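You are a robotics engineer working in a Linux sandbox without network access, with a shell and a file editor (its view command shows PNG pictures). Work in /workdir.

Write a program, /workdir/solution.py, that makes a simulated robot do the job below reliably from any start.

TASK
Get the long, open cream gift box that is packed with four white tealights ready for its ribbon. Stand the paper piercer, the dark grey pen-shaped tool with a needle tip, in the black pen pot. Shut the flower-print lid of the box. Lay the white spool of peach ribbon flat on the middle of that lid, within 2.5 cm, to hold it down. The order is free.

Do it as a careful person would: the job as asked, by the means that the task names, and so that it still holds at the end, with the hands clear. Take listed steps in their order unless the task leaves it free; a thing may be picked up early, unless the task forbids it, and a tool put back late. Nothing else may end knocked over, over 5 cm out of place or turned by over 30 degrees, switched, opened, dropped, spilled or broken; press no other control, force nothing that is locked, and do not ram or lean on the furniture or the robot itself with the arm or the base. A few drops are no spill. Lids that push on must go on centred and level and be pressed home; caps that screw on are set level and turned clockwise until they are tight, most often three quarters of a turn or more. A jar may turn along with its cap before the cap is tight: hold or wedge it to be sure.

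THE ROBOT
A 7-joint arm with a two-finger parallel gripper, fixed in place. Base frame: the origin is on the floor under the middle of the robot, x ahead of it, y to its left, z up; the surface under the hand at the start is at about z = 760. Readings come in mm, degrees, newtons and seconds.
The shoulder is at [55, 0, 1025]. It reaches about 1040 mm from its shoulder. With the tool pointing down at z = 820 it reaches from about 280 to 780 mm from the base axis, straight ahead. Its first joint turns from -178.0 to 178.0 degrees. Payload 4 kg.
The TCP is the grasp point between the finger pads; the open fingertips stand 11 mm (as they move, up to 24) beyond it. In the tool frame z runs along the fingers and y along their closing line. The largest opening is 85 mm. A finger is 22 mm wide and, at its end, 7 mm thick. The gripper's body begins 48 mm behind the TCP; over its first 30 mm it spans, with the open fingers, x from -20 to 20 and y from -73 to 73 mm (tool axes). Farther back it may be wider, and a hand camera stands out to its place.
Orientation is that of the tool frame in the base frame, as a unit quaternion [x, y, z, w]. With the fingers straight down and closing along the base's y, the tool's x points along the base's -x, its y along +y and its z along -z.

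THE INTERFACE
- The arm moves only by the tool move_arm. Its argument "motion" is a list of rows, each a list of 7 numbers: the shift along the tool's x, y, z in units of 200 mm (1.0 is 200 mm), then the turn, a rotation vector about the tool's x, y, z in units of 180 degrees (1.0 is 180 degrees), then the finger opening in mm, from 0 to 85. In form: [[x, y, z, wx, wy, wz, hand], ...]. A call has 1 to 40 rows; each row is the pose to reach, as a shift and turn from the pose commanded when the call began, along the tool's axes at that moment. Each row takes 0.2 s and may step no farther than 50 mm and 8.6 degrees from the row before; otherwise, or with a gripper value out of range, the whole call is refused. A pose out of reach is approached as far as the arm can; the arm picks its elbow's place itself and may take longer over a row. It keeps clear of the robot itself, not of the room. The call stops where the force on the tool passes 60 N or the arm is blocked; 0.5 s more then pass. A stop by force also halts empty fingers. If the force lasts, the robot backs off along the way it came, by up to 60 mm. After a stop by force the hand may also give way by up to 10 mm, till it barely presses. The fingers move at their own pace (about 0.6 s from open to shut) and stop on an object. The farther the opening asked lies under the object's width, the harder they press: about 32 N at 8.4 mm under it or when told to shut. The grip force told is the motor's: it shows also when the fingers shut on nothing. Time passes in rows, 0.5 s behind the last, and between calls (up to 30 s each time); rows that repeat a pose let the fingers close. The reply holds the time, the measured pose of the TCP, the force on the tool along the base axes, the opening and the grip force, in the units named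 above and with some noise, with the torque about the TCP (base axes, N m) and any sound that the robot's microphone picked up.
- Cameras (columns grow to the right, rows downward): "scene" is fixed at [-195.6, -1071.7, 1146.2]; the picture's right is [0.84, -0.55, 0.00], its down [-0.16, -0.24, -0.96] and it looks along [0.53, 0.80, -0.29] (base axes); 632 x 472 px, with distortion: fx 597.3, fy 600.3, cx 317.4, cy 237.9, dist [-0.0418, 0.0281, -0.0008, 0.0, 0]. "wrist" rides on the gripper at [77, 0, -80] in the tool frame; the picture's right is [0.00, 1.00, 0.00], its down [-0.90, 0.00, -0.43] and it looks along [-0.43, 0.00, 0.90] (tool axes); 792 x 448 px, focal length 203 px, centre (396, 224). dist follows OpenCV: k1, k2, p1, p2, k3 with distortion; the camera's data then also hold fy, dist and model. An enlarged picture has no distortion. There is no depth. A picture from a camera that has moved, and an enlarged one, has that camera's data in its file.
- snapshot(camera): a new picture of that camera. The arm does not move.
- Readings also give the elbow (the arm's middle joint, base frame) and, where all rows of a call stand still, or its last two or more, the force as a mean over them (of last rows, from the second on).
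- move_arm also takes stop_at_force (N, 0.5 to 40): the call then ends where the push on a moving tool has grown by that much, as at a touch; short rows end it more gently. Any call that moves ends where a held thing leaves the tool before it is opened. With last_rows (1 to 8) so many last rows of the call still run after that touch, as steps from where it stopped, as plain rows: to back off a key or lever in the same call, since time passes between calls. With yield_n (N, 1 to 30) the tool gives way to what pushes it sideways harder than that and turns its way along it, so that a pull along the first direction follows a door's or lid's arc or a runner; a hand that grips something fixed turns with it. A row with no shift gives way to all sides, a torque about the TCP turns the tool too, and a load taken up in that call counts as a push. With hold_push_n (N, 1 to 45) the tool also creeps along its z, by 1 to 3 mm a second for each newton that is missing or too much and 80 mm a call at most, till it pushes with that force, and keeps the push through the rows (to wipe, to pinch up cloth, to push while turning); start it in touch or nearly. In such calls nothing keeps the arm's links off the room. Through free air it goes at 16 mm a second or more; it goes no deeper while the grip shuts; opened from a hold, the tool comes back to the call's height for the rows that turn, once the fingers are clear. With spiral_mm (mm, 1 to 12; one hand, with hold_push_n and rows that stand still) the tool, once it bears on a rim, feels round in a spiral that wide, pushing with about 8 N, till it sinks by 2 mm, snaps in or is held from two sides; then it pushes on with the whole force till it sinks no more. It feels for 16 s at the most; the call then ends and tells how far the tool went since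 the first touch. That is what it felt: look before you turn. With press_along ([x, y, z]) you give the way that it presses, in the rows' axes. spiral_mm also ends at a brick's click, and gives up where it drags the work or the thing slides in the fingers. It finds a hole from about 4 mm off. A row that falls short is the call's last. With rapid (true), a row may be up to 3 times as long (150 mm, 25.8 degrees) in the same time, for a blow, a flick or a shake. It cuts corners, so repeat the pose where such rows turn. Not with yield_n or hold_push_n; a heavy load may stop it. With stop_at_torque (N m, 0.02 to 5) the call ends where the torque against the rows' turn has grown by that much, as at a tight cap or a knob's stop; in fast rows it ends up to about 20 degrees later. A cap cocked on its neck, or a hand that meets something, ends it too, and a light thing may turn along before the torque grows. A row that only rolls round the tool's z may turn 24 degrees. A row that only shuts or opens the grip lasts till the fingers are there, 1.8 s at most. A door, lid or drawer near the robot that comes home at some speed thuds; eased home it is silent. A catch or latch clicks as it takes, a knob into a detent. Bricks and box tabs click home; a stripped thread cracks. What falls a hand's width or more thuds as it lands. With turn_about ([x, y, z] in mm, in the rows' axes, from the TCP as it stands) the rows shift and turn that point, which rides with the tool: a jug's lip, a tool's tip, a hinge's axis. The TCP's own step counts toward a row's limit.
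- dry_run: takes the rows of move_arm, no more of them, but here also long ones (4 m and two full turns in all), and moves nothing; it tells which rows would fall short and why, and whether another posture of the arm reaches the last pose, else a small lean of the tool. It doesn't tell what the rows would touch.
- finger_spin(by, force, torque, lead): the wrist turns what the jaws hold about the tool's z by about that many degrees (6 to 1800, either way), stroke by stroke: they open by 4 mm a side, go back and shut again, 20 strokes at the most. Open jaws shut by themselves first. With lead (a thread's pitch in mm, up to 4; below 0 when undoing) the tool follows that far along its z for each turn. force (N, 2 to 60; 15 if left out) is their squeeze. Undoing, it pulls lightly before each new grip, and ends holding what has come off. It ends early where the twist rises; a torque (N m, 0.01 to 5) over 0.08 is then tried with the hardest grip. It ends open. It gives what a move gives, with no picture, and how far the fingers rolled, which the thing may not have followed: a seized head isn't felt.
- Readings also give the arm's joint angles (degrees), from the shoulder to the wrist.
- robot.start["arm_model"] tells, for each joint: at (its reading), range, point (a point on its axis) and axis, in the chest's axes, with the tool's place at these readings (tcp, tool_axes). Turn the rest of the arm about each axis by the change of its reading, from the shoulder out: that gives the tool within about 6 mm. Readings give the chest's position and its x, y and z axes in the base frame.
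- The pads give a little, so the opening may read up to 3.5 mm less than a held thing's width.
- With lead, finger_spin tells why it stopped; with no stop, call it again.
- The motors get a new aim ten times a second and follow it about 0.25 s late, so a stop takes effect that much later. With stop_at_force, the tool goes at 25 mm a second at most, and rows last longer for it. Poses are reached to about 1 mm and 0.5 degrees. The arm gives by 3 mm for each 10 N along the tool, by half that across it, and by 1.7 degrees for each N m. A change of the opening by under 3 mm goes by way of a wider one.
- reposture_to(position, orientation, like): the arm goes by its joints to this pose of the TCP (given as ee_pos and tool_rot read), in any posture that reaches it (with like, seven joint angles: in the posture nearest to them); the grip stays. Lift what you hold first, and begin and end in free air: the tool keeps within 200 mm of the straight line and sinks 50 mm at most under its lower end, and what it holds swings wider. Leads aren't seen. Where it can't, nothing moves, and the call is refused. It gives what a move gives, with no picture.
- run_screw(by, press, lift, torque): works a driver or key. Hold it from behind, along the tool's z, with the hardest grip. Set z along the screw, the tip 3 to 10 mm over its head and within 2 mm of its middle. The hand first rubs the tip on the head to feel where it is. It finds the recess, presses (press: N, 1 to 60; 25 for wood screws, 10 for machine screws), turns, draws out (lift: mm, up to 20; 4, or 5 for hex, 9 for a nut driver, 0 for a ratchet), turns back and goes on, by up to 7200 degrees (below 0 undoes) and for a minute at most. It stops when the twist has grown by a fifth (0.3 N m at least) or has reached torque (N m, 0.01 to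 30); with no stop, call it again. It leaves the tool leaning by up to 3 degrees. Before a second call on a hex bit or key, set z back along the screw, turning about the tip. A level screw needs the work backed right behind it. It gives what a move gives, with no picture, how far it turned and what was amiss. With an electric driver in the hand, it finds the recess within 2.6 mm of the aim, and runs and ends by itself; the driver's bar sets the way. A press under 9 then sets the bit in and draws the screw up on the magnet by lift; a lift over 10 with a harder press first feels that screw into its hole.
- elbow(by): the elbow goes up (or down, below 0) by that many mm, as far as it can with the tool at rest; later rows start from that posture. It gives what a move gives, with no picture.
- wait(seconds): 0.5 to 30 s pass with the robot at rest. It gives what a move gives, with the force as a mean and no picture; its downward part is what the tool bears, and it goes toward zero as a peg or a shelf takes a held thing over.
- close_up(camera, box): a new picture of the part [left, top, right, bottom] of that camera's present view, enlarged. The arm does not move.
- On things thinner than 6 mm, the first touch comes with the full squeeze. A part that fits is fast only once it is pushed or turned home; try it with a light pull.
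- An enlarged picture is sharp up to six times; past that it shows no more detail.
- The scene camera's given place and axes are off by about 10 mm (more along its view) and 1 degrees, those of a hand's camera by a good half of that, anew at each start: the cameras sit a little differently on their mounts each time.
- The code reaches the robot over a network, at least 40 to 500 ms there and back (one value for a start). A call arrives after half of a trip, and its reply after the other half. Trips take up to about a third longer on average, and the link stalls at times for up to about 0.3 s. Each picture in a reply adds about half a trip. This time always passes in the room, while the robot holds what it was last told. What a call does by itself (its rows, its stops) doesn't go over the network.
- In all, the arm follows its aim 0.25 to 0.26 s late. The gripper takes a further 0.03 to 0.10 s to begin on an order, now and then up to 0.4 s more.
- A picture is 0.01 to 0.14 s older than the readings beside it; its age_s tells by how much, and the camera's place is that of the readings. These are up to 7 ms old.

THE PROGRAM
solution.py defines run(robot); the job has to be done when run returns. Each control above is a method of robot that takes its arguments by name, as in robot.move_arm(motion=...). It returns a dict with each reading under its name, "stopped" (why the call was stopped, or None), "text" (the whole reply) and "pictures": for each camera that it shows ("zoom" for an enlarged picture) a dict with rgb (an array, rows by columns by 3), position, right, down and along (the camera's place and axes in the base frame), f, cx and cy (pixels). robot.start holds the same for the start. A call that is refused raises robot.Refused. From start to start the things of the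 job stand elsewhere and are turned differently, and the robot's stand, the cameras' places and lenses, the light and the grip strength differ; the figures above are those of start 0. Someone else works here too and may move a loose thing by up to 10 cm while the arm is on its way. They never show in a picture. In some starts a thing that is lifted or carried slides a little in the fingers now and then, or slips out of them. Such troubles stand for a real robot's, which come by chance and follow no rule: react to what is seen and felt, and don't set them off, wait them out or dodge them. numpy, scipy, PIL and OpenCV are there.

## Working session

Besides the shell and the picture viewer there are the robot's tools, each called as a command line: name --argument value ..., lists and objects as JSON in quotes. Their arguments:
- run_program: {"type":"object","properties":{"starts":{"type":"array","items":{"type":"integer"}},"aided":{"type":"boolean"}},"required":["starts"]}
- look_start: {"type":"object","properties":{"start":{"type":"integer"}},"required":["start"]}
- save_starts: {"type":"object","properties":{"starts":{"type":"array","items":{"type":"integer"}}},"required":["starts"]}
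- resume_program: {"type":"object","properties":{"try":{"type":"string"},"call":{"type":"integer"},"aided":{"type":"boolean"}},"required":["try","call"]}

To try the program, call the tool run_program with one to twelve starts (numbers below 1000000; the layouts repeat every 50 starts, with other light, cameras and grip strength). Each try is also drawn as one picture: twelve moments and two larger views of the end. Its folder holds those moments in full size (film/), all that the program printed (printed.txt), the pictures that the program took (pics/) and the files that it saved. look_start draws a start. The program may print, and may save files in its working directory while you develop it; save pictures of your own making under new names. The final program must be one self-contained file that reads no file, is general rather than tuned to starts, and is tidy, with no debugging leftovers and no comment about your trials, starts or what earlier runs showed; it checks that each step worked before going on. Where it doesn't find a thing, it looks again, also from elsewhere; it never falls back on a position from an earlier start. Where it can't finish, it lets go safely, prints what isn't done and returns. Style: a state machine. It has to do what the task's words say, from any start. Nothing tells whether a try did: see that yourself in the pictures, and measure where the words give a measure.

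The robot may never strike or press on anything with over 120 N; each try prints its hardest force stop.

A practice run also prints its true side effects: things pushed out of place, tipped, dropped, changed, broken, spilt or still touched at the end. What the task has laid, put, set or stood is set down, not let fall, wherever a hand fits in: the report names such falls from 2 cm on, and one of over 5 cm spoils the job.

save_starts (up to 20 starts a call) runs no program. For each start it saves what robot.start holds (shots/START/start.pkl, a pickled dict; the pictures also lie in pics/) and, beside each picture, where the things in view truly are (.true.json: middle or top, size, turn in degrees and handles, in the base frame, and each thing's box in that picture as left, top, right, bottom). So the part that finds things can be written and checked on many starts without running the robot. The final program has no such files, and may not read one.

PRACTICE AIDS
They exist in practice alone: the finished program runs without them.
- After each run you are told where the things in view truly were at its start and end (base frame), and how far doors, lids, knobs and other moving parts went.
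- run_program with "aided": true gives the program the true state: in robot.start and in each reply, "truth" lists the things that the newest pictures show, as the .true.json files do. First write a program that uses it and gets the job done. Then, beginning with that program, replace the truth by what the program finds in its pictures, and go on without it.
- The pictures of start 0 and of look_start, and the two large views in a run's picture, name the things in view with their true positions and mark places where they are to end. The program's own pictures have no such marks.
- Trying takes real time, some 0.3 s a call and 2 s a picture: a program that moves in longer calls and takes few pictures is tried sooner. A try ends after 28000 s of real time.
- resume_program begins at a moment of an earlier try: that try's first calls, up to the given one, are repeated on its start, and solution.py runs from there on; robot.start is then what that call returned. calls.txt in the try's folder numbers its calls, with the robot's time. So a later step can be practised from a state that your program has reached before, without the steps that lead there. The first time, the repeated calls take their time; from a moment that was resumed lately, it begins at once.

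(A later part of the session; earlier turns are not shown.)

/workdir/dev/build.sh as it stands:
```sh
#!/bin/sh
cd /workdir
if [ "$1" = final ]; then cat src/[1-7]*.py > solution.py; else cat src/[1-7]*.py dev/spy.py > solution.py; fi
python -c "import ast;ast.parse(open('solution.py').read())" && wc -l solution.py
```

```bash
cd /workdir; cat src/5_pot.py src/6_plan.py
```

```text
# --------------------------------------------------------------------------
# A way between the pens
# --------------------------------------------------------------------------

def backdrop_mask(view, near):
    """Where a picture shows the pale table or the wooden floor, also through the pot's mesh."""
    hue, saturation, value = cv2.split(cv2.cvtColor(cv2.GaussianBlur(view.colour, (0, 0), 0.7), cv2.COLOR_RGB2HSV))
    pale = (saturation < 0.28) & (value > 0.42)
    wooden = (abs(hue - 28) < 12) & (saturation < 0.62) & (value > 0.3)
    wire = np.ones((int(1.1 * view.focal / norm(near - view.place)) * 2 + 1,) * 2, np.uint8)
    mask = cv2.morphologyEx((pale | wooden).astype(np.uint8), cv2.MORPH_CLOSE, wire)
    return cv2.morphologyEx(mask, cv2.MORPH_OPEN, wire).astype(np.float32)


def solid_voxels(views, voxels):
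    """Where something stands: there all views see one and the same colour, and no backdrop."""
    middle = voxels.mean(axis=(0, 1, 2))
    tints, things, seen = [], [], 0
    for view in views:
        colour = view.blurred(view.colour, middle, 2.0)
        tints.append(view.sample(colour / (colour.sum(axis=2, keepdims=True) + 0.15), voxels)[0])
        backdrop, in_sight = view.sample(backdrop_mask(view, middle), voxels)
        things.append((1 - backdrop) * in_sight)
        seen = seen + in_sight
    tints, things = np.array(tints), np.array(things)
    agreeing = np.max([thing * np.sum(things * np.exp(-(norm(tints - tint) / 0.12) ** 2), axis=0)
                       for tint, thing in zip(tints, things)], axis=0)
    solidity = (agreeing - 0.5 * (seen - things.sum(axis=0))) / np.maximum(seen, 4)
    solid = ndimage.gaussian_filter(solidity, (1.6, 0.7, 0.7), mode="nearest") > 0.42
    return ndimage.binary_opening(solid, np.ones((3, 2, 2)))


@dataclass
class Pen:
    """A stick in the pot, measured from the middle of the pot's foot."""
    top: np.ndarray
    lean: np.ndarray    # its run for each mm of height
    radius: float


def find_pens(views, pot, cell=1.5):
    """The pens' parts over the rim are sought in columns that fan out as leaning pens do.

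    Only a thick pen stands free of the rim. A ballpoint's bright button does not show.
    """
    apex = 150.0
    heights = np.arange(POT_HEIGHT + 12, PENS_HEIGHT + 2, 2.0)
    columns = grid(np.zeros(3), 54, cell)
    voxels = np.array([columns * (z + apex) / (POT_HEIGHT + apex) + UP * z for z in heights])
    solid = solid_voxels(views, voxels + pot)
    taken, pens = solid[3:].any(axis=0), []
    while taken.any():
        depth = ndimage.gaussian_filter(ndimage.distance_transform_edt(taken) * cell, 0.7) * taken
        peak = np.unravel_index(depth.argmax(), depth.shape)
        from_peak = norm(columns - columns[peak])
        points = voxels[solid & (from_peak < depth[peak] + 3)]
        taken &= from_peak > depth[peak] + 5
        if len(points) < 25:
            continue
        middle, height = points.mean(axis=0), points[:, 2].max()
        off_rim = norm(middle[:2]) < POT_RADIUS - 15
        if off_rim and depth[peak] <= 5.8 and any(norm(pen.top[:2]) < POT_RADIUS - 15 for pen in pens):
            continue
        thick = off_rim or depth[peak] > 5.8
        usual_lean = UP if thick else (middle + UP * apex) / (middle[2] + apex)
        rises = points[:, 2] - middle[2]
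        lean = (rises @ (points - middle) / len(points) + 300 * usual_lean) / (rises.var() + 300)
        radius, to_top = (9.5, -5) if thick else (4.0, 2) if height > 155 else (5.3, 12)
        pens.append(Pen(middle + lean * (height + to_top - middle[2]), lean, radius))
    return pens


class PotRoom:
    """How much room the pens and the wall leave on the way down to each millimetre of the pot."""
    HALF, HEIGHT = 90, 220

    def __init__(self, pot, pens):
        self.pot = pot
        flat = grid(np.zeros(3), self.HALF, 1).astype(np.float32)
        self.room = np.empty((self.HEIGHT, *flat.shape[:2]), np.float32)
        for z in range(self.HEIGHT):
            room = np.hypot(norm(flat) - POT_RADIUS + 1, max(z - POT_HEIGHT + 2, 0)) - 2
            for pen in pens:
                over = z - (pen.top[2] - 0.6 * pen.radius)
                beside = apart(flat, pen.top + pen.lean * min(z - pen.top[2], 0))
                room = np.minimum(room, np.hypot(beside, max(over, 0)) - pen.radius)
            self.room[z] = room
        self.room = np.minimum.accumulate(self.room[::-1])[::-1]

    def at(self, offsets):
        """The room at those offsets from the middle of the pot's foot."""
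        cells = np.rint(offsets).astype(np.int32) + [self.HALF, self.HALF, 0]
        x, y, z = np.moveaxis(np.clip(cells, 0, np.array(self.room.shape[::-1]) - 1), -1, 0)
        return self.room[z, y, x]


@dataclass(frozen=True)
class BackGrip:
    """The lying piercer taken near its back end, with the fingers leaning toward its needle."""
    tilt: float

    @property
    def along(self):
        return np.array([np.cos(np.radians(self.tilt)), 0.0, np.sin(np.radians(self.tilt))])

    def point(self, from_needle):
        """Places on the held piercer's axis, in tool axes."""
        above = np.cross([0.0, 1.0, 0.0], self.along)
        pinch = np.array([-11.0, 0.0, finger_reach(2 * PIERCER_RADIUS)]) + above * (PIERCER_RADIUS - 0.5)
        return pinch + np.multiply.outer(PIERCER_LENGTH - BACK_HOLD - np.asarray(from_needle), self.along)

    def pose(self, piercer):
        axes = attitude(piercer.heading, self.tilt)
        pinch = piercer.foot - level(piercer.heading) * (BARREL_LENGTH / 2 - BACK_HOLD)
        return fingertip_pose(pinch, axes, ROUND_PIERCER, -11), axes

    def raising(self, position, heading):
        """Poses that lift the piercer a little and set the hand upright, the needle low over the table."""
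        attitudes = [attitude(heading, tilt) for tilt in (self.tilt, *np.linspace(self.tilt, 0, 11))]
        lifts = [10] + [20 + ((attitudes[0] - axes) @ self.point(0))[2] for axes in attitudes[1:]]
        return [(position + UP * lift, axes) for lift, axes in zip(lifts, attitudes)]


@dataclass
class Insertion:
    """The needle's place and the tool's axes as the fingers let go; they come from straight above."""
    grip: BackGrip
    needle: np.ndarray
    axes: np.ndarray
    room: float

    @property
    def position(self):
        return self.needle - self.axes @ self.grip.point(0)

    @property
    def hover(self):
        return self.position + UP * (TABLE + OVER_PENS - self.needle[2]), self.axes

    def approach(self, arm, start):
        """Poses that take the hand, low and upright, to the pot's side, and from there up and over the pens."""
        position, axes = self.hover
        height = start[0][2] + CLUTTER_HEIGHT - 10
        place = position + level(bearing(start[0] - position)) * min(apart(start[0], position), 150)
        beside = at_height(place, height), attitude(facing(axes) + arm.outward(place) - arm.outward(position))
        return (arm.route(start, beside, height, step=25)
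                + arm.route(beside, self.hover, position[2], step=25, least_gap=-3))


def plan_insertions(arm, pens, grips):
    """Ways into the pot, the best first: clear of the pens, deep, and near the rim it will lean on."""
    hand = hand_points(LET_GO)
    hand = hand[hand[:, 2] > -85]
    stations = np.arange(0.0, PIERCER_LENGTH, 4.0)
    radii = np.concatenate([np.zeros(len(hand)), np.interp(stations, [0, 21, 22, 45], [0.5, 0.5, 3, 5]) - 2])
    gaps = np.arange(NEEDLE_GAP - 3, 0, -4)
    spots = np.array([(x, y, POT_FLOOR + z) for x, y, z in product(range(-12, 13, 3), range(-12, 13, 3), gaps)
                      if np.hypot(x, y) <= 12], np.float32)
    plans = []
    for grip, heading, lean in product(grips, range(0, 360, 10), (0, 3, 6, 10)):
        axes = attitude(heading, grip.tilt - 90 + lean)
        position = pens.pot - axes @ grip.point(0)
        strain = max(arm.strain(position + UP * z, axes) for z in (POT_FLOOR + 15, 100, OVER_PENS))
        if strain == np.inf:
            continue
        offsets = ((np.vstack([hand, grip.point(stations)]) - grip.point(0)) @ axes.T).astype(np.float32)
        near = pens.at(offsets + UP * 15) < 22
        room = (pens.at(offsets[near] + spots[:, None]) - radii[near]).min(axis=1, initial=20)
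        toward_rim = -spots @ level(heading) if lean > 0 else -norm(spots[:, :2])
        merit = np.minimum(room, PEN_CLEARANCE) - 0.05 * spots[:, 2] + 0.03 * toward_rim - 0.2 * strain
        best = merit.argmax()
        plan = Insertion(grip, pens.pot + spots[best], axes, room[best])
        if arm.strain(*plan.hover) < np.inf:
            plans.append((merit[best], plan))
    return [plan for _, plan in sorted(plans, key=lambda entry: -entry[0])]


# --------------------------------------------------------------------------
# Choosing grips
# --------------------------------------------------------------------------

def placed_hand(pose, opening):
    """Points of the hand and of the wrist's underside at that pose."""
    position, axes = pose
    wrist = HAND_SPHERES[2:, :3] @ axes.T - np.outer(HAND_SPHERES[2:, 3], UP)
    return np.vstack([hand_points(opening)[::3] @ axes.T, wrist]) + position


def cheapest(options, what):
    """Of (cost, option) pairs, the option with the least finite cost."""
    cost, option = min(options, key=lambda entry: entry[0], default=(np.inf, None))
    if cost == np.inf:
        raise Setback(f"there is no way to {what}")
    return option


def plan_lid_push(arm, box, hinge_side):
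    """Poses for the shut fingertips: down behind the open lid, then round its hinge onto the box."""
    back = level(hinge_side)
    hinge = box.foot + back * BOX_WIDTH / 2 + UP * BOX_HEIGHT
    places = [hinge + back * 36 + UP * 70, hinge + back * 36 + UP * 24]
    for angle in np.radians(np.arange(115, 4, -5)):
        places.append(hinge + 30 * (UP * np.sin(angle) - back * np.cos(angle)) + back * np.sin(angle) + UP * np.cos(angle))
    options = []
    for (side, tilt), shift in product([(180, 0), *product([0], range(0, 41, 5))], (0, -25, 25, -50, 50)):
        axes, aside = attitude(hinge_side + side, tilt), level(hinge_side + 90) * shift
        poses = [(fingertip_pose(place + aside, axes, 0, 11 if side else -11), axes) for place in places]
        options.append((arm.effort(poses[::4], 0) + (tilt / 20) ** 2 + side / 180 + abs(shift) / 15, poses))
    return cheapest(options, "reach the lid")


def plan_top_grip(arm, table, piercer, failed):
    """A pose with the fingers on both sides of the barrel, clear of its neighbours."""
    options = []
    for shift, side, tilt in product(range(-24, 33, 8), (0, 180), range(-30, 51, 5)):
        axes = attitude(piercer.heading + side, tilt)
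        spot = piercer.foot + level(piercer.heading) * shift
        position = fingertip_pose(spot, axes, ROUND_PIERCER, -np.clip(tilt, -11, 11))
        cost = (arm.effort([(position, axes), (position + UP * 50, axes)], ROUND_PIERCER) + (tilt / 25) ** 2
                + abs(shift) / 30 + table.crowding(placed_hand((position, axes), ROUND_PIERCER), -3) / 2
                + 3 * sum(apart(position, place) < 14 for place in failed))
        options.append((cost, (position, axes)))
    return cheapest(options, "reach the piercer")


def back_grip_cost(arm, table, insertion, piercer, margin):
    """How awkward it is to take the piercer by its back end as it lies, and to bring it over the pot."""
    grip = insertion.grip
    position, axes = grip.pose(piercer)
    body = grip.point(np.arange(0, PIERCER_LENGTH, 20.0)) @ axes.T + position
    if table.crowding(np.vstack([body, placed_hand((position, axes), ROUND_PIERCER)]), margin) > 0:
        return np.inf
    raising = grip.raising(position, piercer.heading)
    cost = arm.effort([(position, axes), (position + UP * 50, axes), *raising[3::4]], ROUND_PIERCER, 5 + margin)
    if cost == np.inf:
        return cost
    return cost + max(arm.strain(*pose) for pose in insertion.approach(arm, raising[-1]))


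def moved_along(pose, before, after):
    """The tool's pose when the thing in its grip has gone from one place to another."""
    spin = turn(UP, after.heading - before.heading)
    return after.foot + spin @ (pose[0] - before.foot), spin @ pose[1]


def plan_staging(arm, table, insertion, piercer, top_grip):
    """A bare place for the piercer, and a heading there, at which its back end can be taken."""
    spots = table.points[::7, ::7].reshape(-1, 3)
    spots = spots[(table.room(spots) > 50) & (apart(spots, arm.pot) > 150) & (apart(spots, arm.pot) < 480)]
    rough = []
    for spot, heading in product(spots, range(0, 360, 15)):
        if table.room(spot + np.outer([-190, -130, -65, 80], level(heading))).min() > 35:
            staged = Sighting(PIERCER, at_height(spot, TABLE), heading)
            cost = (arm.strain(*insertion.grip.pose(staged)) + arm.strain(*moved_along(top_grip, piercer, staged))
                    + apart(spot, piercer.foot) / 300 + apart(spot, arm.pot) / 400 - min(table.room(spot), 130) / 100)
            if cost < np.inf:
                rough.append((cost, staged))
    options = []
    for cost, staged in sorted(rough, key=lambda entry: entry[0]):
        laying = moved_along(top_grip, piercer, staged)
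        cost += arm.effort([laying], ROUND_PIERCER, 45)
        if cost < np.inf:
            cost += back_grip_cost(arm, table, insertion, staged, 25)
        if cost < np.inf:
            way = arm.route(top_grip, laying, top_grip[0][2] + CLUTTER_HEIGHT)
            cost += max(arm.strain(*pose) + (pose[0][2] - TABLE) / 60 for pose in way)
        if cost < np.inf:
            options.append((cost, staged))
        if len(options) == 25:
            break
    return cheapest(options, "lay the piercer ready")


@dataclass(frozen=True)
class SpoolGrip:
    """The lying spool taken across its rim."""
    heading: float
    tilt: float

    def pose(self, foot, spin=0.0):
        """The fingertips' lowest corners level with that foot, the pads beside its middle."""
        axes, edge = attitude(self.heading + spin, self.tilt), min(self.tilt / 2, 7)
        return fingertip_pose(foot, axes, OPEN, -edge) + UP * np.sin(np.radians(self.tilt)) * (11 - edge), axes

    def entry(self, foot):
        """The open fingers barely span the spool, so they come down behind its middle and slide in."""
        return self.pose(foot - level(self.heading) * 28 + UP * 7)


@dataclass
class Winding:
    """A clockwise turn that frees the spool from the pad's edge.

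    It winds the ribbon in while a finger swings round and wedges the pad off. Rolling along
    the edge at first, and drawing away from it later, keeps the pad from being shoved far.
    """
    sweep: float
    roll: np.ndarray
    draw: np.ndarray

    def shift(self, angle):
        return self.roll * min(angle / 60, 1) + self.draw * np.clip((angle - 45) / 45, 0, 1)

    def poses(self, grip, foot, step):
        return [grip.pose(foot + self.shift(angle), -angle) for angle in [*np.arange(step, self.sweep, step), self.sweep]]


def away_from_pad(pad, spool, margin):
    """The way off the pad's edge if that may be caught between the spool's flanges, else None."""
    if spool.foot[2] > TABLE + PAD_HEIGHT or not 0 < beyond_pad(pad, spool.foot) < SPOOL_RADIUS + margin:
        return None
    return level(max(range(0, 360, 2), key=lambda heading: beyond_pad(pad, spool.foot + level(heading))))


def layings(arm, tilt, box):
    """Grips of that tilt over the lid, and their costs; the fingers had best be beside the box."""
    for heading in range(0, 360, 10):
        grip = SpoolGrip(heading, tilt)
        yield (arm.effort([grip.pose(box.foot + UP * BOX_HEIGHT)], OPEN, 0)
               - (level(heading) @ level(box.heading)) ** 2), grip


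class SpoolPlanner:
    """Chooses how to take the spool, given what lies round it and where it has to go."""
    TILTS = range(0, 56, 5)

    def __init__(self, arm, table, pad, spool, box, failed):
        self.arm, self.table, self.pad, self.foot, self.failed = arm, table, pad, spool.foot, failed
        self.laying_costs = {tilt: min(cost for cost, _ in layings(arm, tilt, box)) for tilt in self.TILTS}

    def crowding(self, poses):
        return max(self.table.crowding(placed_hand(pose, OPEN), -3) for pose in poses)

    def grip_cost(self, grip):
        """How awkward a grip is, and how near it brings the fingers to the spool's neighbours and the pad's edge."""
        poses = [grip.entry(self.foot), grip.pose(self.foot)]
        cost = (self.arm.effort([*poses, grip.entry(self.foot + UP * 45)], OPEN)
                + self.laying_costs[grip.tilt] + (grip.tilt / 25) ** 2)
        if cost == np.inf:
            return cost
        fingertips = self.foot + np.outer([-46, 46], level(grip.heading + 90))
        on_pad = self.foot[2] < TABLE + 3 and beyond_pad(self.pad, fingertips).min() < 15
        return (cost + self.crowding(poses) / 2 + 10 * on_pad
                + 4 * sum(abs(wrap(grip.heading - other.heading)) < 25 for other in self.failed))

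    def plain_grip(self):
        grips = [SpoolGrip(heading, tilt) for heading, tilt in product(range(0, 360, 10), self.TILTS)]
        return cheapest([(self.grip_cost(grip), grip) for grip in grips], "reach the spool")

    def grip_and_winding(self, away):
        """A grip, skewed from the way off the pad, and a turn that brings a finger far round to the edge."""
        options = []
        for side, skew, tilt in product((0, 180), (18, 0, -18, 50, 90), self.TILTS):
            grip = SpoolGrip(bearing(away) + side + skew, tilt)
            grip_cost = self.grip_cost(grip)
            longest = wrap(grip.heading - self.arm.outward(self.foot)) + WRIST_TURN
            for end, roll, draw in product((120, 100, 80, 70, 62, 56, 50, 40), (25, 12, 0), (8, 0)):
                winding = Winding(skew + end, np.cross(away, UP) * roll, away * draw)
                cost = grip_cost if winding.sweep < longest else np.inf
                if cost < np.inf:
                    cost += self.arm.effort(winding.poses(grip, self.foot, 90), OPEN)
                if cost < np.inf:
                    cost += (self.crowding(winding.poses(grip, self.foot, 20))
                             + self.table.crowding(ring(self.foot + winding.shift(90), SPOOL_RADIUS), -3)) / 3
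                    cost += (140 - winding.sweep) / 20 + max(70 - end, 0) / 3 + (25 - roll) / 20 + (8 - draw) / 30
                options.append((cost, (grip, winding)))
        return cheapest(options, "free the spool from the pad")


def plan_draw(arm, grip, away):
    """Poses that draw the raised spool far off the pad's edge; the hand may lean further to gain reach."""
    heading, options = facing(arm.axes), []
    for length, veer, swing, lean in product(range(20, 161, 20), (0, -20, 20), range(0, 91, 15), range(0, 31, 10)):
        end = (arm.position + level(bearing(away) + veer) * length,
               attitude(heading + swing, min(grip.tilt + lean, 70)))
        cost = arm.effort([end], OPEN)
        if cost < np.inf:
            cost += arm.effort(arm.leg(arm.pose, end, 60, 30), OPEN)
        options.append((cost / 2 + (160 - length) / 20 + (veer / 18) ** 2 + swing / 60 + lean / 20, end))
    return arm.leg(arm.pose, cheapest(options, "draw the ribbon out"), 5)


def plan_lid_view(arm, grip, box):
    """A pose beside the box from which the camera sees both its ends past the held spool."""
    options = []
    for heading in range(0, 360, 10):
        pose = SpoolGrip(heading, max(grip.tilt, 25)).pose(box.foot + UP * (BOX_HEIGHT + 45) - level(heading) * 120)
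        options.append((arm.effort([pose], OPEN) + 3 * (level(heading) @ level(box.heading)) ** 4, pose))
    return cheapest(options, "see the lid")


def plan_laying(arm, grip, box):
    return cheapest([(cost + (angle_between(arm.axes, attitude(turned.heading, turned.tilt)) / 120) ** 2, turned)
                     for cost, turned in layings(arm, grip.tilt, box)], "bring the spool over the lid")
```

```bash
cd /workdir; cat src/7_job.py; cat dev/spy.py; cat dev/tr.sh dev/ed.py
```

```text
# --------------------------------------------------------------------------
# The state machine
# --------------------------------------------------------------------------

SURVEY = "surveying the table"
LID = "shutting the lid"
PIERCER_IN_POT = "standing the piercer in the pot"
SPOOL_ON_LID = "laying the spool on the lid"
PATIENCE = {SURVEY: 4, LID: 6, PIERCER_IN_POT: 16, SPOOL_ON_LID: 10}


def needle_end(piercer, views):
    """How clearly the needle shows, and the heading of the end at which it does."""
    return max((needle_evidence(views, piercer, heading), heading)
               for heading in (piercer.heading, piercer.heading + 180))


def is_box(sighting, views):
    return sighting.look is OPEN_BOX or 0.015 < flower_share(views, sighting) < 0.25


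def is_piercer(sighting, views):
    """Dark edges look much like its barrel, so a poorer likeness needs a clearer needle."""
    return sighting.likeness + 2 * min(needle_end(sighting, views)[0], 0.11) > 0.83


def is_spool(sighting, views):
    return sighting.likeness > 0.6 or ribbon_share(views, sighting) > 0.12


class Job:
    """Each state is a method that returns the next one. A setback leads to `recover`."""

    def __init__(self, robot):
        self.robot = robot
        self.arm = Arm(robot)
        self.eye = Eye(robot, self.arm)
        self.scout = Scout(self.arm, self.eye)
        self.step, self.done, self.setbacks = SURVEY, set(), Counter()
        self.box = self.piercer = self.spool = None
        self.hinge_side = None
        self.whole_table = self.nearby = None
        self.insertion = self.spool_grip = None
        self.just_shifted = self.left_over_pot = False
        self.in_hand = None         # the look of what is held, and the pose at which it was taken
        self.failed_pinches, self.failed_insertions, self.failed_spool_grips = [], [], []

    def run(self):
        state = self.choose_step
        while state and self.setbacks.total() <= sum(PATIENCE.values()):
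            try:
                state = state()
            except (Setback, self.robot.Refused) as trouble:
                print(f"While {self.step}: {trouble}.")
                self.setbacks[self.step] += 1
                state = self.recover
        undone = [step for step in (LID, PIERCER_IN_POT, SPOOL_ON_LID) if step not in self.done]
        print(f"Not done: {'; '.join(undone)}." if undone else "The box is ready for its ribbon.")

    # ---- between the steps

    def choose_step(self):
        """The first step that is still to do, has what it needs, and has not been given up."""
        for step, needs, state in ((SURVEY, set(), self.survey),
                                   (LID, {SURVEY}, self.shut_lid),
                                   (PIERCER_IN_POT, {SURVEY}, self.measure_pot),
                                   (SPOOL_ON_LID, {LID}, self.find_spool)):
            if step not in self.done and needs <= self.done and self.setbacks[step] < PATIENCE[step]:
                self.step = step
                return state
        return self.withdraw

    def step_done(self):
        self.done.add(self.step)
        return self.choose_step

    def recover(self):
        """Put back whatever is still held, or note where it was lost, and clear the hand."""
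        arm = self.arm
        if self.in_hand:
            look, (position, axes) = self.in_hand
            if arm.holding and apart(arm.position, position) + angle_between(arm.axes, axes) > 5:
                arm.follow(arm.route(arm.pose, (position + UP * CLUTTER_HEIGHT, axes), step=25))
            if arm.holding:
                arm.touch(position - UP * 5, axes, force=5, step=4)
            self.scout.places[look.name] = at_height(arm.position, TABLE + 3)
        self.release(OPEN if arm.opening > ROUND_PIERCER else ROUND_PIERCER, UP * 50)
        self.just_shifted = False
        arm.unwind()
        return self.choose_step

    def withdraw(self):
        self.arm.unwind()

    def release(self, opening, retreat):
        self.arm.fingers(opening)
        self.in_hand, self.arm.load = None, np.zeros((0, 4))
        self.arm.move(self.arm.position + retreat, step=7)
        self.arm.opening = OPEN

    def confirm_place(self, sighting, half, least_likeness, along, across):
        """A last look, from right where the hand is, that the thing is still within those bounds."""
        view = self.eye.picture(ring(sighting.foot + UP * sighting.look.height, half))
        seen = refine(sighting, [view])
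        if seen.likeness < least_likeness or np.any(abs(sighting.offsets(seen.foot)[:2]) > [along, across]):
            raise Setback(f"the {sighting.look.name} is no longer where it was")

    # ---- getting to know the table

    def survey(self):
        """Picture the table, learn the camera's seat over the box, and find the pad and the pot."""
        arm, eye, scout = self.arm, self.eye, self.scout
        scout.survey()
        box, overview = max(((search(OPEN_BOX, [view], *scout.area, 3.0)[0], view) for view in scout.overviews),
                            key=lambda pair: pair[0].likeness)
        out = arm.outward(box.foot)
        views = [eye.look(box.foot, UP * 330 + level(out + side) * 80 - level(out) * 40, 200, turned)
                 for turned, side in ((70, -100), (0, 180), (-70, 100))]
        if not eye.calibrate([overview, *views], box.foot):
            raise Setback("the pictures do not agree")
        scout.places[OPEN_BOX.name] = box.foot
        scout.find_pad(box.foot)
        self.find_pot()
        return self.step_done

    def find_pot(self, half=90.0):
        self.arm.pot = None
        pot, views = self.scout.locate(POT_RIM, half=half)
        self.arm.pot = at_height(pot.foot, TABLE)
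        return views

    # ---- the lid

    def lid_is_shut(self):
        """Find the box and the side of its hinge, and tell whether the lid lies flat on it."""
        box, views = self.scout.locate(OPEN_BOX, SHUT_BOX, confirm=is_box)
        sides = (box.heading + 90, box.heading - 90)
        if box.look is OPEN_BOX:
            self.eye.calibrate(views, box.foot)
            box = refine(box, views)
            self.hinge_side = max(sides, key=lambda side: lid_evidence(views, box, side))
        else:
            known = self.arm.outward(box.foot) if self.hinge_side is None else self.hinge_side
            self.hinge_side = min(sides, key=lambda side: abs(wrap(side - known)))
        self.box = self.scout.settled(box, BOX_HEIGHT)
        return box.look is SHUT_BOX and box.foot[2] < self.box.foot[2] + 4

    def shut_lid(self):
        if self.lid_is_shut():
            return self.step_done
        arm = self.arm
        hover, behind, *arc = plan_lid_push(arm, self.box, self.hinge_side)
        arm.opening = 0
        arm.travel(*hover)
        if arm.touch(*behind, step=5):
            raise Setback("something is in the way behind the lid")
        arm.follow(arc, stop_at_force=5)
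        arm.touch(arm.position - UP * 8, step=1.5)
        self.release(0, UP * 50)
        return self.check_lid

    def check_lid(self):
        if not self.lid_is_shut():
            raise Setback("the lid is not shut")
        return self.step_done

    # ---- the piercer

    def measure_pot(self):
        """See the pens from several sides, and choose a way between them."""
        if self.insertion is None:
            arm = self.arm
            views = self.find_pot()[:1]
            out, middle = arm.outward(arm.pot), arm.pot + UP * 115
            views += [self.eye.look(middle, UP * 200 + level(out + side) * 150, 90) for side in range(110, 251, 35)]
            arm.pot = at_height(refine(Sighting(POT_RIM, arm.pot, 0.0), views).foot, TABLE)
            plans = plan_insertions(arm, PotRoom(arm.pot, find_pens(views, arm.pot)), (BackGrip(60), BackGrip(50)))
            self.insertion = cheapest(
                [(rank + 1000 * sum(angle_between(plan.axes, axes) < 25 for axes in self.failed_insertions), plan)
                 for rank, plan in enumerate(plans)], "reach into the pot")
        return self.find_piercer

    def find_piercer(self):
        """Find it, and decide whether it can be taken by its back end as it lies."""
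        arm, scout = self.arm, self.scout
        try:
            piercer, views = scout.locate(PIERCER, half=110, confirm=is_piercer)
        except Setback:
            if self.left_over_pot:
                print("The piercer left the fingers over the pot and lies nowhere on the table.")
                return self.step_done
            raise
        self.left_over_pot = False
        evidence, heading = needle_end(piercer, views)
        piercer = self.piercer = scout.settled(replace(piercer, heading=heading), 4)
        self.nearby = TableMap(views, piercer.foot, 130, 2.0, 0.16)
        self.nearby.mark(bare=beside_piercer(piercer, self.nearby.points) < 16)
        table = self.whole_table = TableMap(scout.overviews, *scout.area, 4.0, 0.09)
        table.mark(bare=beside_piercer(piercer, table.points) < 22, taken=beyond_pad(scout.pad, table.points) < 0)
        if evidence > 0.02 and back_grip_cost(arm, table, self.insertion, piercer, 10) < np.inf:
            return self.take_piercer
        if self.just_shifted:
            raise Setback("the piercer does not lie ready")
        return self.shift_piercer

    def pinch_piercer(self, position, axes):
        arm = self.arm
        arm.opening = ROUND_PIERCER
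        arm.travel(position + UP * 45, axes, TABLE + 130)
        self.confirm_place(self.piercer, 80, 0.7 * self.piercer.likeness, along=9, across=4.5)
        if not arm.touch(position + UP * 10, step=5):
            arm.touch(position - UP * 7)
        if arm.position[2] > position[2] + 6:
            self.failed_pinches.append(position)
            raise Setback("something is in the way of the fingers")
        if not 7 < arm.fingers(0) < 13:
            self.failed_pinches.append(position)
            raise Setback("the fingers missed the piercer")
        self.in_hand = PIERCER, arm.pose

    def shift_piercer(self):
        """Take it from above, and lay it where the hand can come at its back end."""
        arm = self.arm
        top_grip = plan_top_grip(arm, self.nearby, self.piercer, self.failed_pinches)
        try:
            staged = plan_staging(arm, self.whole_table, self.insertion, self.piercer, top_grip)
        except Setback:
            self.failed_insertions.append(self.insertion.axes)
            self.insertion = None
            raise
        self.pinch_piercer(*top_grip)
        ends = self.piercer.foot + np.outer([-45, 0, 60], level(self.piercer.heading))
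        arm.load = np.column_stack([(ends - arm.position) @ arm.axes, [18] * 3])
        position, axes = moved_along(top_grip, self.piercer, staged)
        arm.carry(arm.route(arm.pose, (position + UP * 20, axes), arm.position[2] + CLUTTER_HEIGHT - 4, 25))
        arm.touch(position - UP * 7)
        self.scout.places[PIERCER.name] = at_height(staged.foot, TABLE)
        self.release(ROUND_PIERCER, UP * 50)
        self.just_shifted = True
        return self.find_piercer

    def piercer_mark(self):
        """How far from the fingers the piercer's dark section seems to end; any slip changes that."""
        position, axes = self.arm.pose
        axis = self.insertion.grip.point(np.arange(85.0, -20.0, -1.0)) @ axes.T + position
        return slip_mark(self.eye.picture(axis), axis, axes[:, 1])

    def take_piercer(self):
        """Take it by its back end and bring it upright over the pot."""
        arm, grip = self.arm, self.insertion.grip
        self.pinch_piercer(*grip.pose(self.piercer))
        arm.load = np.array([(*grip.point(0), 8), (*grip.point(60), 10)])
        mark = self.piercer_mark()
        raising = grip.raising(arm.position, self.piercer.heading)
        for poses in (raising, self.insertion.approach(arm, raising[-1])):
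            arm.carry(poses)
            if abs(self.piercer_mark() - mark) > 6:
                raise Setback("the piercer has slid in the fingers")
        self.left_over_pot = True
        return self.stand_piercer

    def stand_piercer(self):
        """Lower it between the pens as far as the hand fits in, and let go."""
        arm, pot = self.arm, Sighting(POT_RIM, self.arm.pot, 0.0)
        plan, self.insertion = self.insertion, None
        try:
            self.confirm_place(pot, 70, 0.33, along=5, across=5)
            if arm.touch(plan.position + UP * 15, plan.axes, step=4) or arm.touch(plan.position, plan.axes, step=1.5):
                arm.move(arm.position + UP * 3)
            if not arm.holding:
                raise Setback("what was held slipped out")
            if plan.needle[2] + arm.position[2] - plan.position[2] > TABLE + POT_FLOOR + NEEDLE_GAP + 2:
                self.failed_insertions.append(plan.axes)
                raise Setback("the pens are in the way")
            self.confirm_place(pot, 65, 0.2, along=12, across=12)
        except Setback:
            arm.move(at_height(arm.position, plan.hover[0][2]), step=10)
            arm.pot = None
            raise
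        self.release(LET_GO, UP * 90)
        return self.check_pot

    def check_pot(self):
        """The pot must stand upright, and no piercer may lie beside it."""
        views = self.find_pot(half=130)
        for stray in close_sightings([PIERCER], views, self.arm.pot, 110):
            if is_piercer(stray, views):
                self.scout.places[PIERCER.name] = stray.foot
                raise Setback("the piercer lies outside the pot")
        return self.step_done

    # ---- the spool

    def find_spool(self):
        scout = self.scout
        if self.arm.pot is None:
            self.find_pot()
        self.arm.unwind()
        scout.find_pad(scout.pad.foot)
        spool, views = scout.locate(SPOOL, half=135, confirm=is_spool)
        self.spool = scout.settled(spool, 5)
        self.nearby = TableMap(views, spool.foot, 140, 2.0, 0.16)
        self.nearby.mark(bare=apart(self.nearby.points, spool.foot) < SPOOL_RADIUS + 9)
        return self.take_spool

    def grasp_spool(self, grip):
        """Close the fingers on it; tell where its foot is, seen from the hand's true place."""
        arm, spool = self.arm, self.spool
        entry, axes = grip.entry(spool.foot)
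        position = grip.pose(spool.foot)[0]
        arm.travel(entry + UP * 45, axes, TABLE + 110)
        self.confirm_place(spool, 70, 0.65 * spool.likeness, along=4.5, across=4.5)
        self.spool_grip = grip
        self.failed_spool_grips.append(grip)
        if arm.touch(entry, step=5) and arm.position[2] > entry[2] + 2:
            raise Setback("something is in the way of the fingers")
        arm.touch(at_height(position, entry[2]), force=8, step=4)
        arm.touch(position - UP * 2, step=1.5)
        arm.move(at_height(position, arm.position[2] + 1))
        if not 79 < arm.fingers(ON_SPOOL) < 84.5:
            raise Setback("the fingers missed the spool")
        self.in_hand = SPOOL, arm.pose
        arm.load = np.array([(*(spool.foot + UP * 6 - arm.position) @ arm.axes, SPOOL_RADIUS)])
        return spool.foot + arm.position - position

    def take_spool(self):
        """Take it, free it if it lies against the pad, and feel that it comes up alone."""
        arm, pad, failed = self.arm, self.scout.pad, self.failed_spool_grips
        planner = SpoolPlanner(arm, self.nearby, pad, self.spool, self.box, failed)
        away = away_from_pad(pad, self.spool, 2 + 2 * len(failed))
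        if away is None:
            self.grasp_spool(planner.plain_grip())
        else:
            grip, winding = planner.grip_and_winding(away)
            freed = arm.follow(winding.poses(grip, self.grasp_spool(grip), 3), stop_at_force=20)
            self.in_hand = SPOOL, arm.pose
            if not freed:
                raise Setback("the spool does not come off the pad's edge")
        arm.carry(arm.leg(arm.pose, (arm.position + UP * 22, arm.axes), 5))
        if arm.weight() > 2.4:
            arm.move(*self.in_hand[1], step=5)
            raise Setback("the pad comes up with the spool")
        arm.carry(arm.leg(arm.pose, (arm.position + UP * (CLUTTER_HEIGHT - 18), arm.axes), 10))
        if away is not None:
            arm.follow(plan_draw(arm, self.spool_grip, away), stop_at_force=8)
        failed.pop()
        return self.bring_spool

    def bring_spool(self):
        """Carry it beside the box, and see once more where that stands."""
        arm, box = self.arm, self.box
        arm.carry(arm.route(arm.pose, plan_lid_view(arm, self.spool_grip, box), step=25))
        rim = ring(np.zeros(3), SPOOL_RADIUS + 4)
        held = arm.load[0, :3] + np.vstack([rim + UP * 9, rim - UP * 9]) @ attitude(0, self.spool_grip.tilt)
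        view = self.eye.picture(ring(box.foot + UP * BOX_HEIGHT, 135), [held])
        seen = max((refine(replace(box, foot=foot), [view]) for foot in grid(box.foot, 32, 16).reshape(-1, 3)),
                   key=lambda sighting: sighting.likeness - apart(sighting.foot, box.foot) / 700)
        if seen.likeness < SHUT_BOX.enough:
            self.done.discard(LID)
            raise Setback("the shut box is no longer where it was")
        self.box = seen
        return self.lay_spool

    def lay_spool(self):
        """Lower it onto the middle of the lid by touch."""
        arm, box = self.arm, self.box
        grip, lid = plan_laying(arm, self.spool_grip, box), box.foot + UP * BOX_HEIGHT
        position, axes = grip.pose(lid)
        arm.carry(arm.route(arm.pose, (position + UP * 18, axes), arm.position[2], 20))
        if not arm.touch(position - UP * 9) or arm.position[2] > position[2] + 14:
            arm.move(position + UP * 30)
            raise Setback("the spool does not meet the lid")
        self.scout.places.update({SPOOL.name: lid, SHUT_BOX.name: box.foot})
        self.release(OPEN, (UP - level(grip.heading)) * 25)
        return self.check_spool

    def check_spool(self):
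        """The spool must lie on the middle of the lid, and the lid flat on the box."""
        spool, views = self.scout.locate(SPOOL, half=125, confirm=is_spool)
        boxes = close_sightings([BOX_ENDS], views, self.box.foot, 45)
        if not boxes:
            raise Setback("the shut lid does not show under the spool")
        along, across, height = boxes[0].offsets(spool.foot)
        if abs(along) > 15 or abs(across) > 10 or abs(height - BOX_HEIGHT) > 9:
            raise Setback("the spool is not on the middle of the lid")
        return self.step_done


def run(robot):
    Job(robot).run()


# ---- development only: logging of calls ----
import pickle, time, traceback
class Spy:
    def __init__(s,robot):
        s._r=robot; s.start=robot.start; s.Refused=robot.Refused; s.log=[]; s.out=open('trace.txt','w'); s.last=robot.start; s.tag=''; s.n=0
    def say(s,*a): print(*a,file=s.out,flush=True)
    def __getattr__(s,name):
        def call(**kw):
            s.n+=1
            try: r=getattr(s._r,name)(**kw)
            except s._r.Refused as e: s.say(s.n,name,'REFUSED',e); raise
            if r.get('pictures'):
                for c,p in r['pictures'].items():
                    p=dict(p); p['rgb']=cv2.imencode('.png',p['rgb'])[1]
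                    s.log.append(dict(n=s.n,tag=s.tag,camera=kw.get('camera'),pic=p,seat=(s.job.eye.shift,s.job.eye.twist),**{k:s.last[k] for k in('ee_pos','tool_rot','width','t')}))
                s.say(s.n,'pic')
            elif 'ee_pos' in r:
                s.last=r
                s.say(s.n,name[:4],len(kw.get('motion',[])),'t',r['t'],r['ee_pos'],'F',r['force'],'w',r['width'],np.round(r['joint angles']).astype(int).tolist(),str(r['stopped'] or '')[:60])
            return r
        return call
    def save(s):
        pickle.dump(dict(start=dict(s.start),log=s.log),open('log.pkl','wb')); s.out.close()
def brief(x):
    if isinstance(x,Sighting): return f'<{x.look.name}/{x.look.paint.__name__[6:]} {x.foot.round(1).tolist()} h{x.heading:.1f} L{x.likeness:.2f}>'
    if isinstance(x,Insertion): return f'<tilt {x.grip.tilt} needle {x.needle.round().tolist()} lean {np.degrees(np.arccos(-(x.axes@x.grip.along)[2])):.0f} head {facing(x.axes):.0f} room {x.room:.1f}>'
    if isinstance(x,np.ndarray): return str(x.round(1).tolist()) if x.size<5 else '..'
    if isinstance(x,(list,tuple)): return '['+' '.join(brief(i) for i in x[:3])+']'
    if isinstance(x,(float,np.floating)): return f'{x:.3f}'
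    return str(x).replace('array','').replace('np.float64','')[:130]
def run(robot):
    spy=Spy(robot); G=globals()
    if 'wrist' not in robot.start.get('pictures',{}):
        spy.start=dict(robot.start); spy.start['pictures']=robot.snapshot(camera='wrist')['pictures']
    def traced(f,name):
        def g(*a,**k):
            t=time.process_time(); r=f(*a,**k)
            if spy.tag=='bring_spool' and name=='refine': return r
            spy.say('     ',name,brief(r),f'{time.process_time()-t:.1f}s'); return r
        return g
    for n in 'refine search needle_end slip_mark lid_evidence plan_insertions plan_top_grip plan_staging plan_draw plan_laying away_from_pad'.split(): G[n]=traced(G[n],n)
    SpoolPlanner.plain_grip=traced(SpoolPlanner.plain_grip,'plan_spool_grip'); SpoolPlanner.grip_and_winding=traced(SpoolPlanner.grip_and_winding,'plan_winding')
    Eye.calibrate=traced(Eye.calibrate,'calibrate'); Arm.weight=traced(Arm.weight,'weight')
    def staged(f,name):
        def g(self):
            spy.tag=name; spy.say('--',name,brief(self.box) if name=='lay_spool' else '')
            try: return f(self)
            except Setback as e: spy.say('!! SETBACK',e); raise
        return g
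    for n in 'recover survey shut_lid check_lid measure_pot find_piercer shift_piercer take_piercer stand_piercer check_pot find_spool take_spool bring_spool lay_spool check_spool'.split(): setattr(Job,n,staged(getattr(Job,n),n))
    try: spy.job=Job(spy); spy.job.run()
    finally: spy.save()
#!/bin/sh
# short view of a trace: states, setbacks, stops, results
cut -c1-${W:-150} /workdir/runs/$1/trace.txt | grep -v ' pic$' | grep -E "${2:-^--|^!!|REFUSED|refine|plan_|weight|slip_mark|needle_end|calibrate|away}"
def sub(path, old, new, count=1):
    path='/workdir/src/'+[f for f in __import__('os').listdir('/workdir/src') if f.startswith(str(path))][0]
    s=open(path).read(); assert old in s, (path, old); open(path,'w').write(s.replace(old,new,count))
```

```bash
cd /workdir; sh dev/build.sh; ls runs | tail -8; cat dev/mini.py | head -40; cat dev/off.py; cat dev/data.py
```

```text
1766 solution.py
037_start25
037_start26
038_start25
039_start25
040_start13
040_start25
040_start26
040_start28
import numpy as np, cv2
from scipy.spatial.transform import Rotation
UP=np.array([0,0,1.])
def level(h): return np.array([np.cos(np.radians(h)),np.sin(np.radians(h)),0])
class M:
    def __init__(s,robot,opening=72):
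        s.r=robot; s.last=robot.start; s.o=opening; s.p=np.array(s.last['ee_pos'],float); s.R=Rotation.from_quat(s.last['tool_rot']).as_matrix(); s.p0=s.p.copy(); s.T={}; s.cam=robot.snapshot(camera='scene'); s.upd(s.cam); s.cam=s.cam['pictures']['scene']; s.b0=s.box()
    def upd(s,r):
        for t in r.get('truth',[]): s.T[t['name']]=t
    def box(s): return np.array(s.T['flowered gift box lid']['pivot'])
    def path(s,pts,spins=None,**k):
        spins=[0]*len(pts) if spins is None else spins
        Z=lambda a: Rotation.from_euler('z',a,degrees=True).as_matrix()
        rows=[[*(s.R.T@(p-s.p)/200),*(Rotation.from_matrix(s.R.T@Z(a)@s.R).as_rotvec()/np.pi),s.o] for p,a in zip(pts,spins)]
        s.last=s.r.move_arm(motion=np.array(rows).tolist(),**k); s.p=np.array(pts[-1]); s.R=Z(spins[-1])@s.R
        if s.last['stopped'] or np.linalg.norm(s.p-s.last['ee_pos'])>6:
            print('STOP',str(s.last['stopped'])[:50],end=' '); s.p=np.array(s.last['ee_pos'],float); s.R=Rotation.from_quat(s.last['tool_rot']).as_matrix()
    def go(s,p,step=10,spin=0,**k):
        n=int(max(np.linalg.norm(p-s.p)/step,abs(spin)/6))+1
        s.path([s.p+(p-s.p)*(i+1)/n for i in range(n)],[spin*(i+1)/n for i in range(n)],**k)
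    def state(s,label):
        r=s.r.wait(seconds=1); s.upd(s.r.snapshot(camera='scene'))
        print(label,'F%.1f,%.1f,%.1f'%tuple(r['force']),'b%d,%d,%d'%tuple((s.box()-s.b0).round()),end=' | ')
    def zoom(s,p,half=55):
        c=s.cam; d=np.array(p)-c['position']; z=d@c['along']; u=c['cx']+c['f']*(d@c['right'])/z; v=c['cy']+c['f']*(d@c['down'])/z
        s.r.close_up(camera='scene',box=[int(max(u-half,0)),int(max(v-half*.75,0)),int(min(u+half,632)),int(min(v+half*.75,472))])
"""offline access to the logged pictures through the program's own classes"""
import sys,glob,pickle,types,numpy as np,cv2,os
sys.path.insert(0,'/workdir/dev')
from data import load,show
SRC=sorted(f for f in glob.glob('/workdir/src/*.py') if os.path.basename(f)[0] in '1234567')
exec(compile(''.join(open(f).read() for f in SRC),'sol','exec'),globals())
RUNS=['008_start3','008_start4']+['009_start%d'%i for i in (0,1,2,5,6,10,12,16,20,27,29)]+['012_start%d'%i for i in (0,7,8,9,11,13,14,15)]
class Fake:
    def __init__(s,start): s.start=start
def session(run):
    d=load(run); r=Fake(d['start']); arm=Arm(r); eye=Eye(r,arm)
    def views(*tags):
        out=[]
        for e in d['log']:
            if e['tag'] in tags and e['camera']=='wrist':
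                v=View(eye,e['pic'],min(e['width'],OPEN)); v.e=e; out.append(v)
        return out
    return d,arm,eye,views
np.set_printoptions(suppress=True,precision=2,linewidth=200)
def calibrated(run,k=1):
    d,arm,eye,views=session(run); s=pickle.load(open('/tmp/cal.pkl','rb'))[run][k]
    eye.shift,eye.twist,eye.doubt=s[:3],turn(s[3:],1),0.04
    return d,arm,eye,views
def patch(c,yaw,hx,hy,cell):
    u,v=np.meshgrid(np.arange(-hx,hx+cell/2,cell),np.arange(-hy,hy+cell/2,cell))
    return np.asarray(c,float)+u[...,None]*level(yaw)+v[...,None]*level(yaw+90)
def truth(v,what):
    k=v.e['known']
    if what in('box','shut'):
        l=k['flowered gift box lid']; back=np.cross(l['axis'],UP); back/=norm(back); return Sighting(OPEN_BOX if what=='box' else SHUT_BOX,np.array(l['pivot'])-back*20-UP*20,bearing(back),1)
    if what=='piercer':
        t=k['paper piercer']; n=level(t['yaw']+180); return Sighting(PIERCER,np.array(t['centre'])-n*11-UP*5,bearing(n),1)
    if what=='spool':
        t=k['peach ribbon spool']; return Sighting(SPOOL,np.array(t['centre'])-UP*6.3,0,1)
    t=k['pen pot']; return Sighting(POT_RIM,at_height(t.get('centre',t.get('top')),760),0,1)
def new_session(run):
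    d=load(run); r=Fake(d['start']); arm=Arm(r); eye=Eye(r,arm)
    eye.shift,eye.twist=d['log'][-1]['seat']; eye.doubt=0.04
    def views(*tags):
        out=[]
        for e in d['log']:
            if e['tag'] in tags or e['n'] in tags:
                v=View(eye,e['pic'],min(e['width'],OPEN)); v.e=e; out.append(v)
        return out
    return d,arm,eye,views
def true_pens(yaw):
    """pens in the pot's foot frame, from the true list of start 4"""
    out=[]
    for ang,r,zc,top,rad,lean in ((242,32.5,89,175,4,7),(302,29.7,75,146,5.3,7),(358,28.3,75,146,5.3,7),(60,32,89,175,4,6.5),(118,27.8,75,146,5.3,7),(174,16,71,139,9.5,0)):
        l=level(ang+yaw)*np.tan(np.radians(lean))+UP
        out.append(Pen(level(ang+yaw)*r+UP*zc+l*(top-zc),l,rad))
    return out
import pickle,sys,cv2,numpy as np
sys.path.insert(0,'/workdir/dev')
from tile import tile
def load(run):
    d=pickle.load(open(f'/workdir/runs/{run}/log.pkl','rb'))
    for e in d['log']:
        e['pic']['rgb']=cv2.imdecode(e['pic']['rgb'],1)
    return d
def show(name,ims,cols,scale=1.0):
    ims=[np.clip(i*200,0,255).astype(np.uint8) if i.dtype!=np.uint8 else i for i in ims]
    ims=[i[...,::-1].copy() if i.ndim==3 else i for i in ims]
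    cv2.imwrite(f'/workdir/view/{name}.png',tile(ims,cols,scale))
if __name__=='__main__':
    d=load(sys.argv[1]); tags=sys.argv[4:]
    ims=[]
    for e in d['log']:
        if not tags or e['tag'] in tags or str(e['n']) in tags:
            im=e['pic']['rgb'].copy(); cv2.putText(im,f"{e['n']} {e['tag']}",(5,25),0,0.9,(255,0,0),2); ims.append(im)
    show('a',ims,int(sys.argv[2]),float(sys.argv[3]))
```

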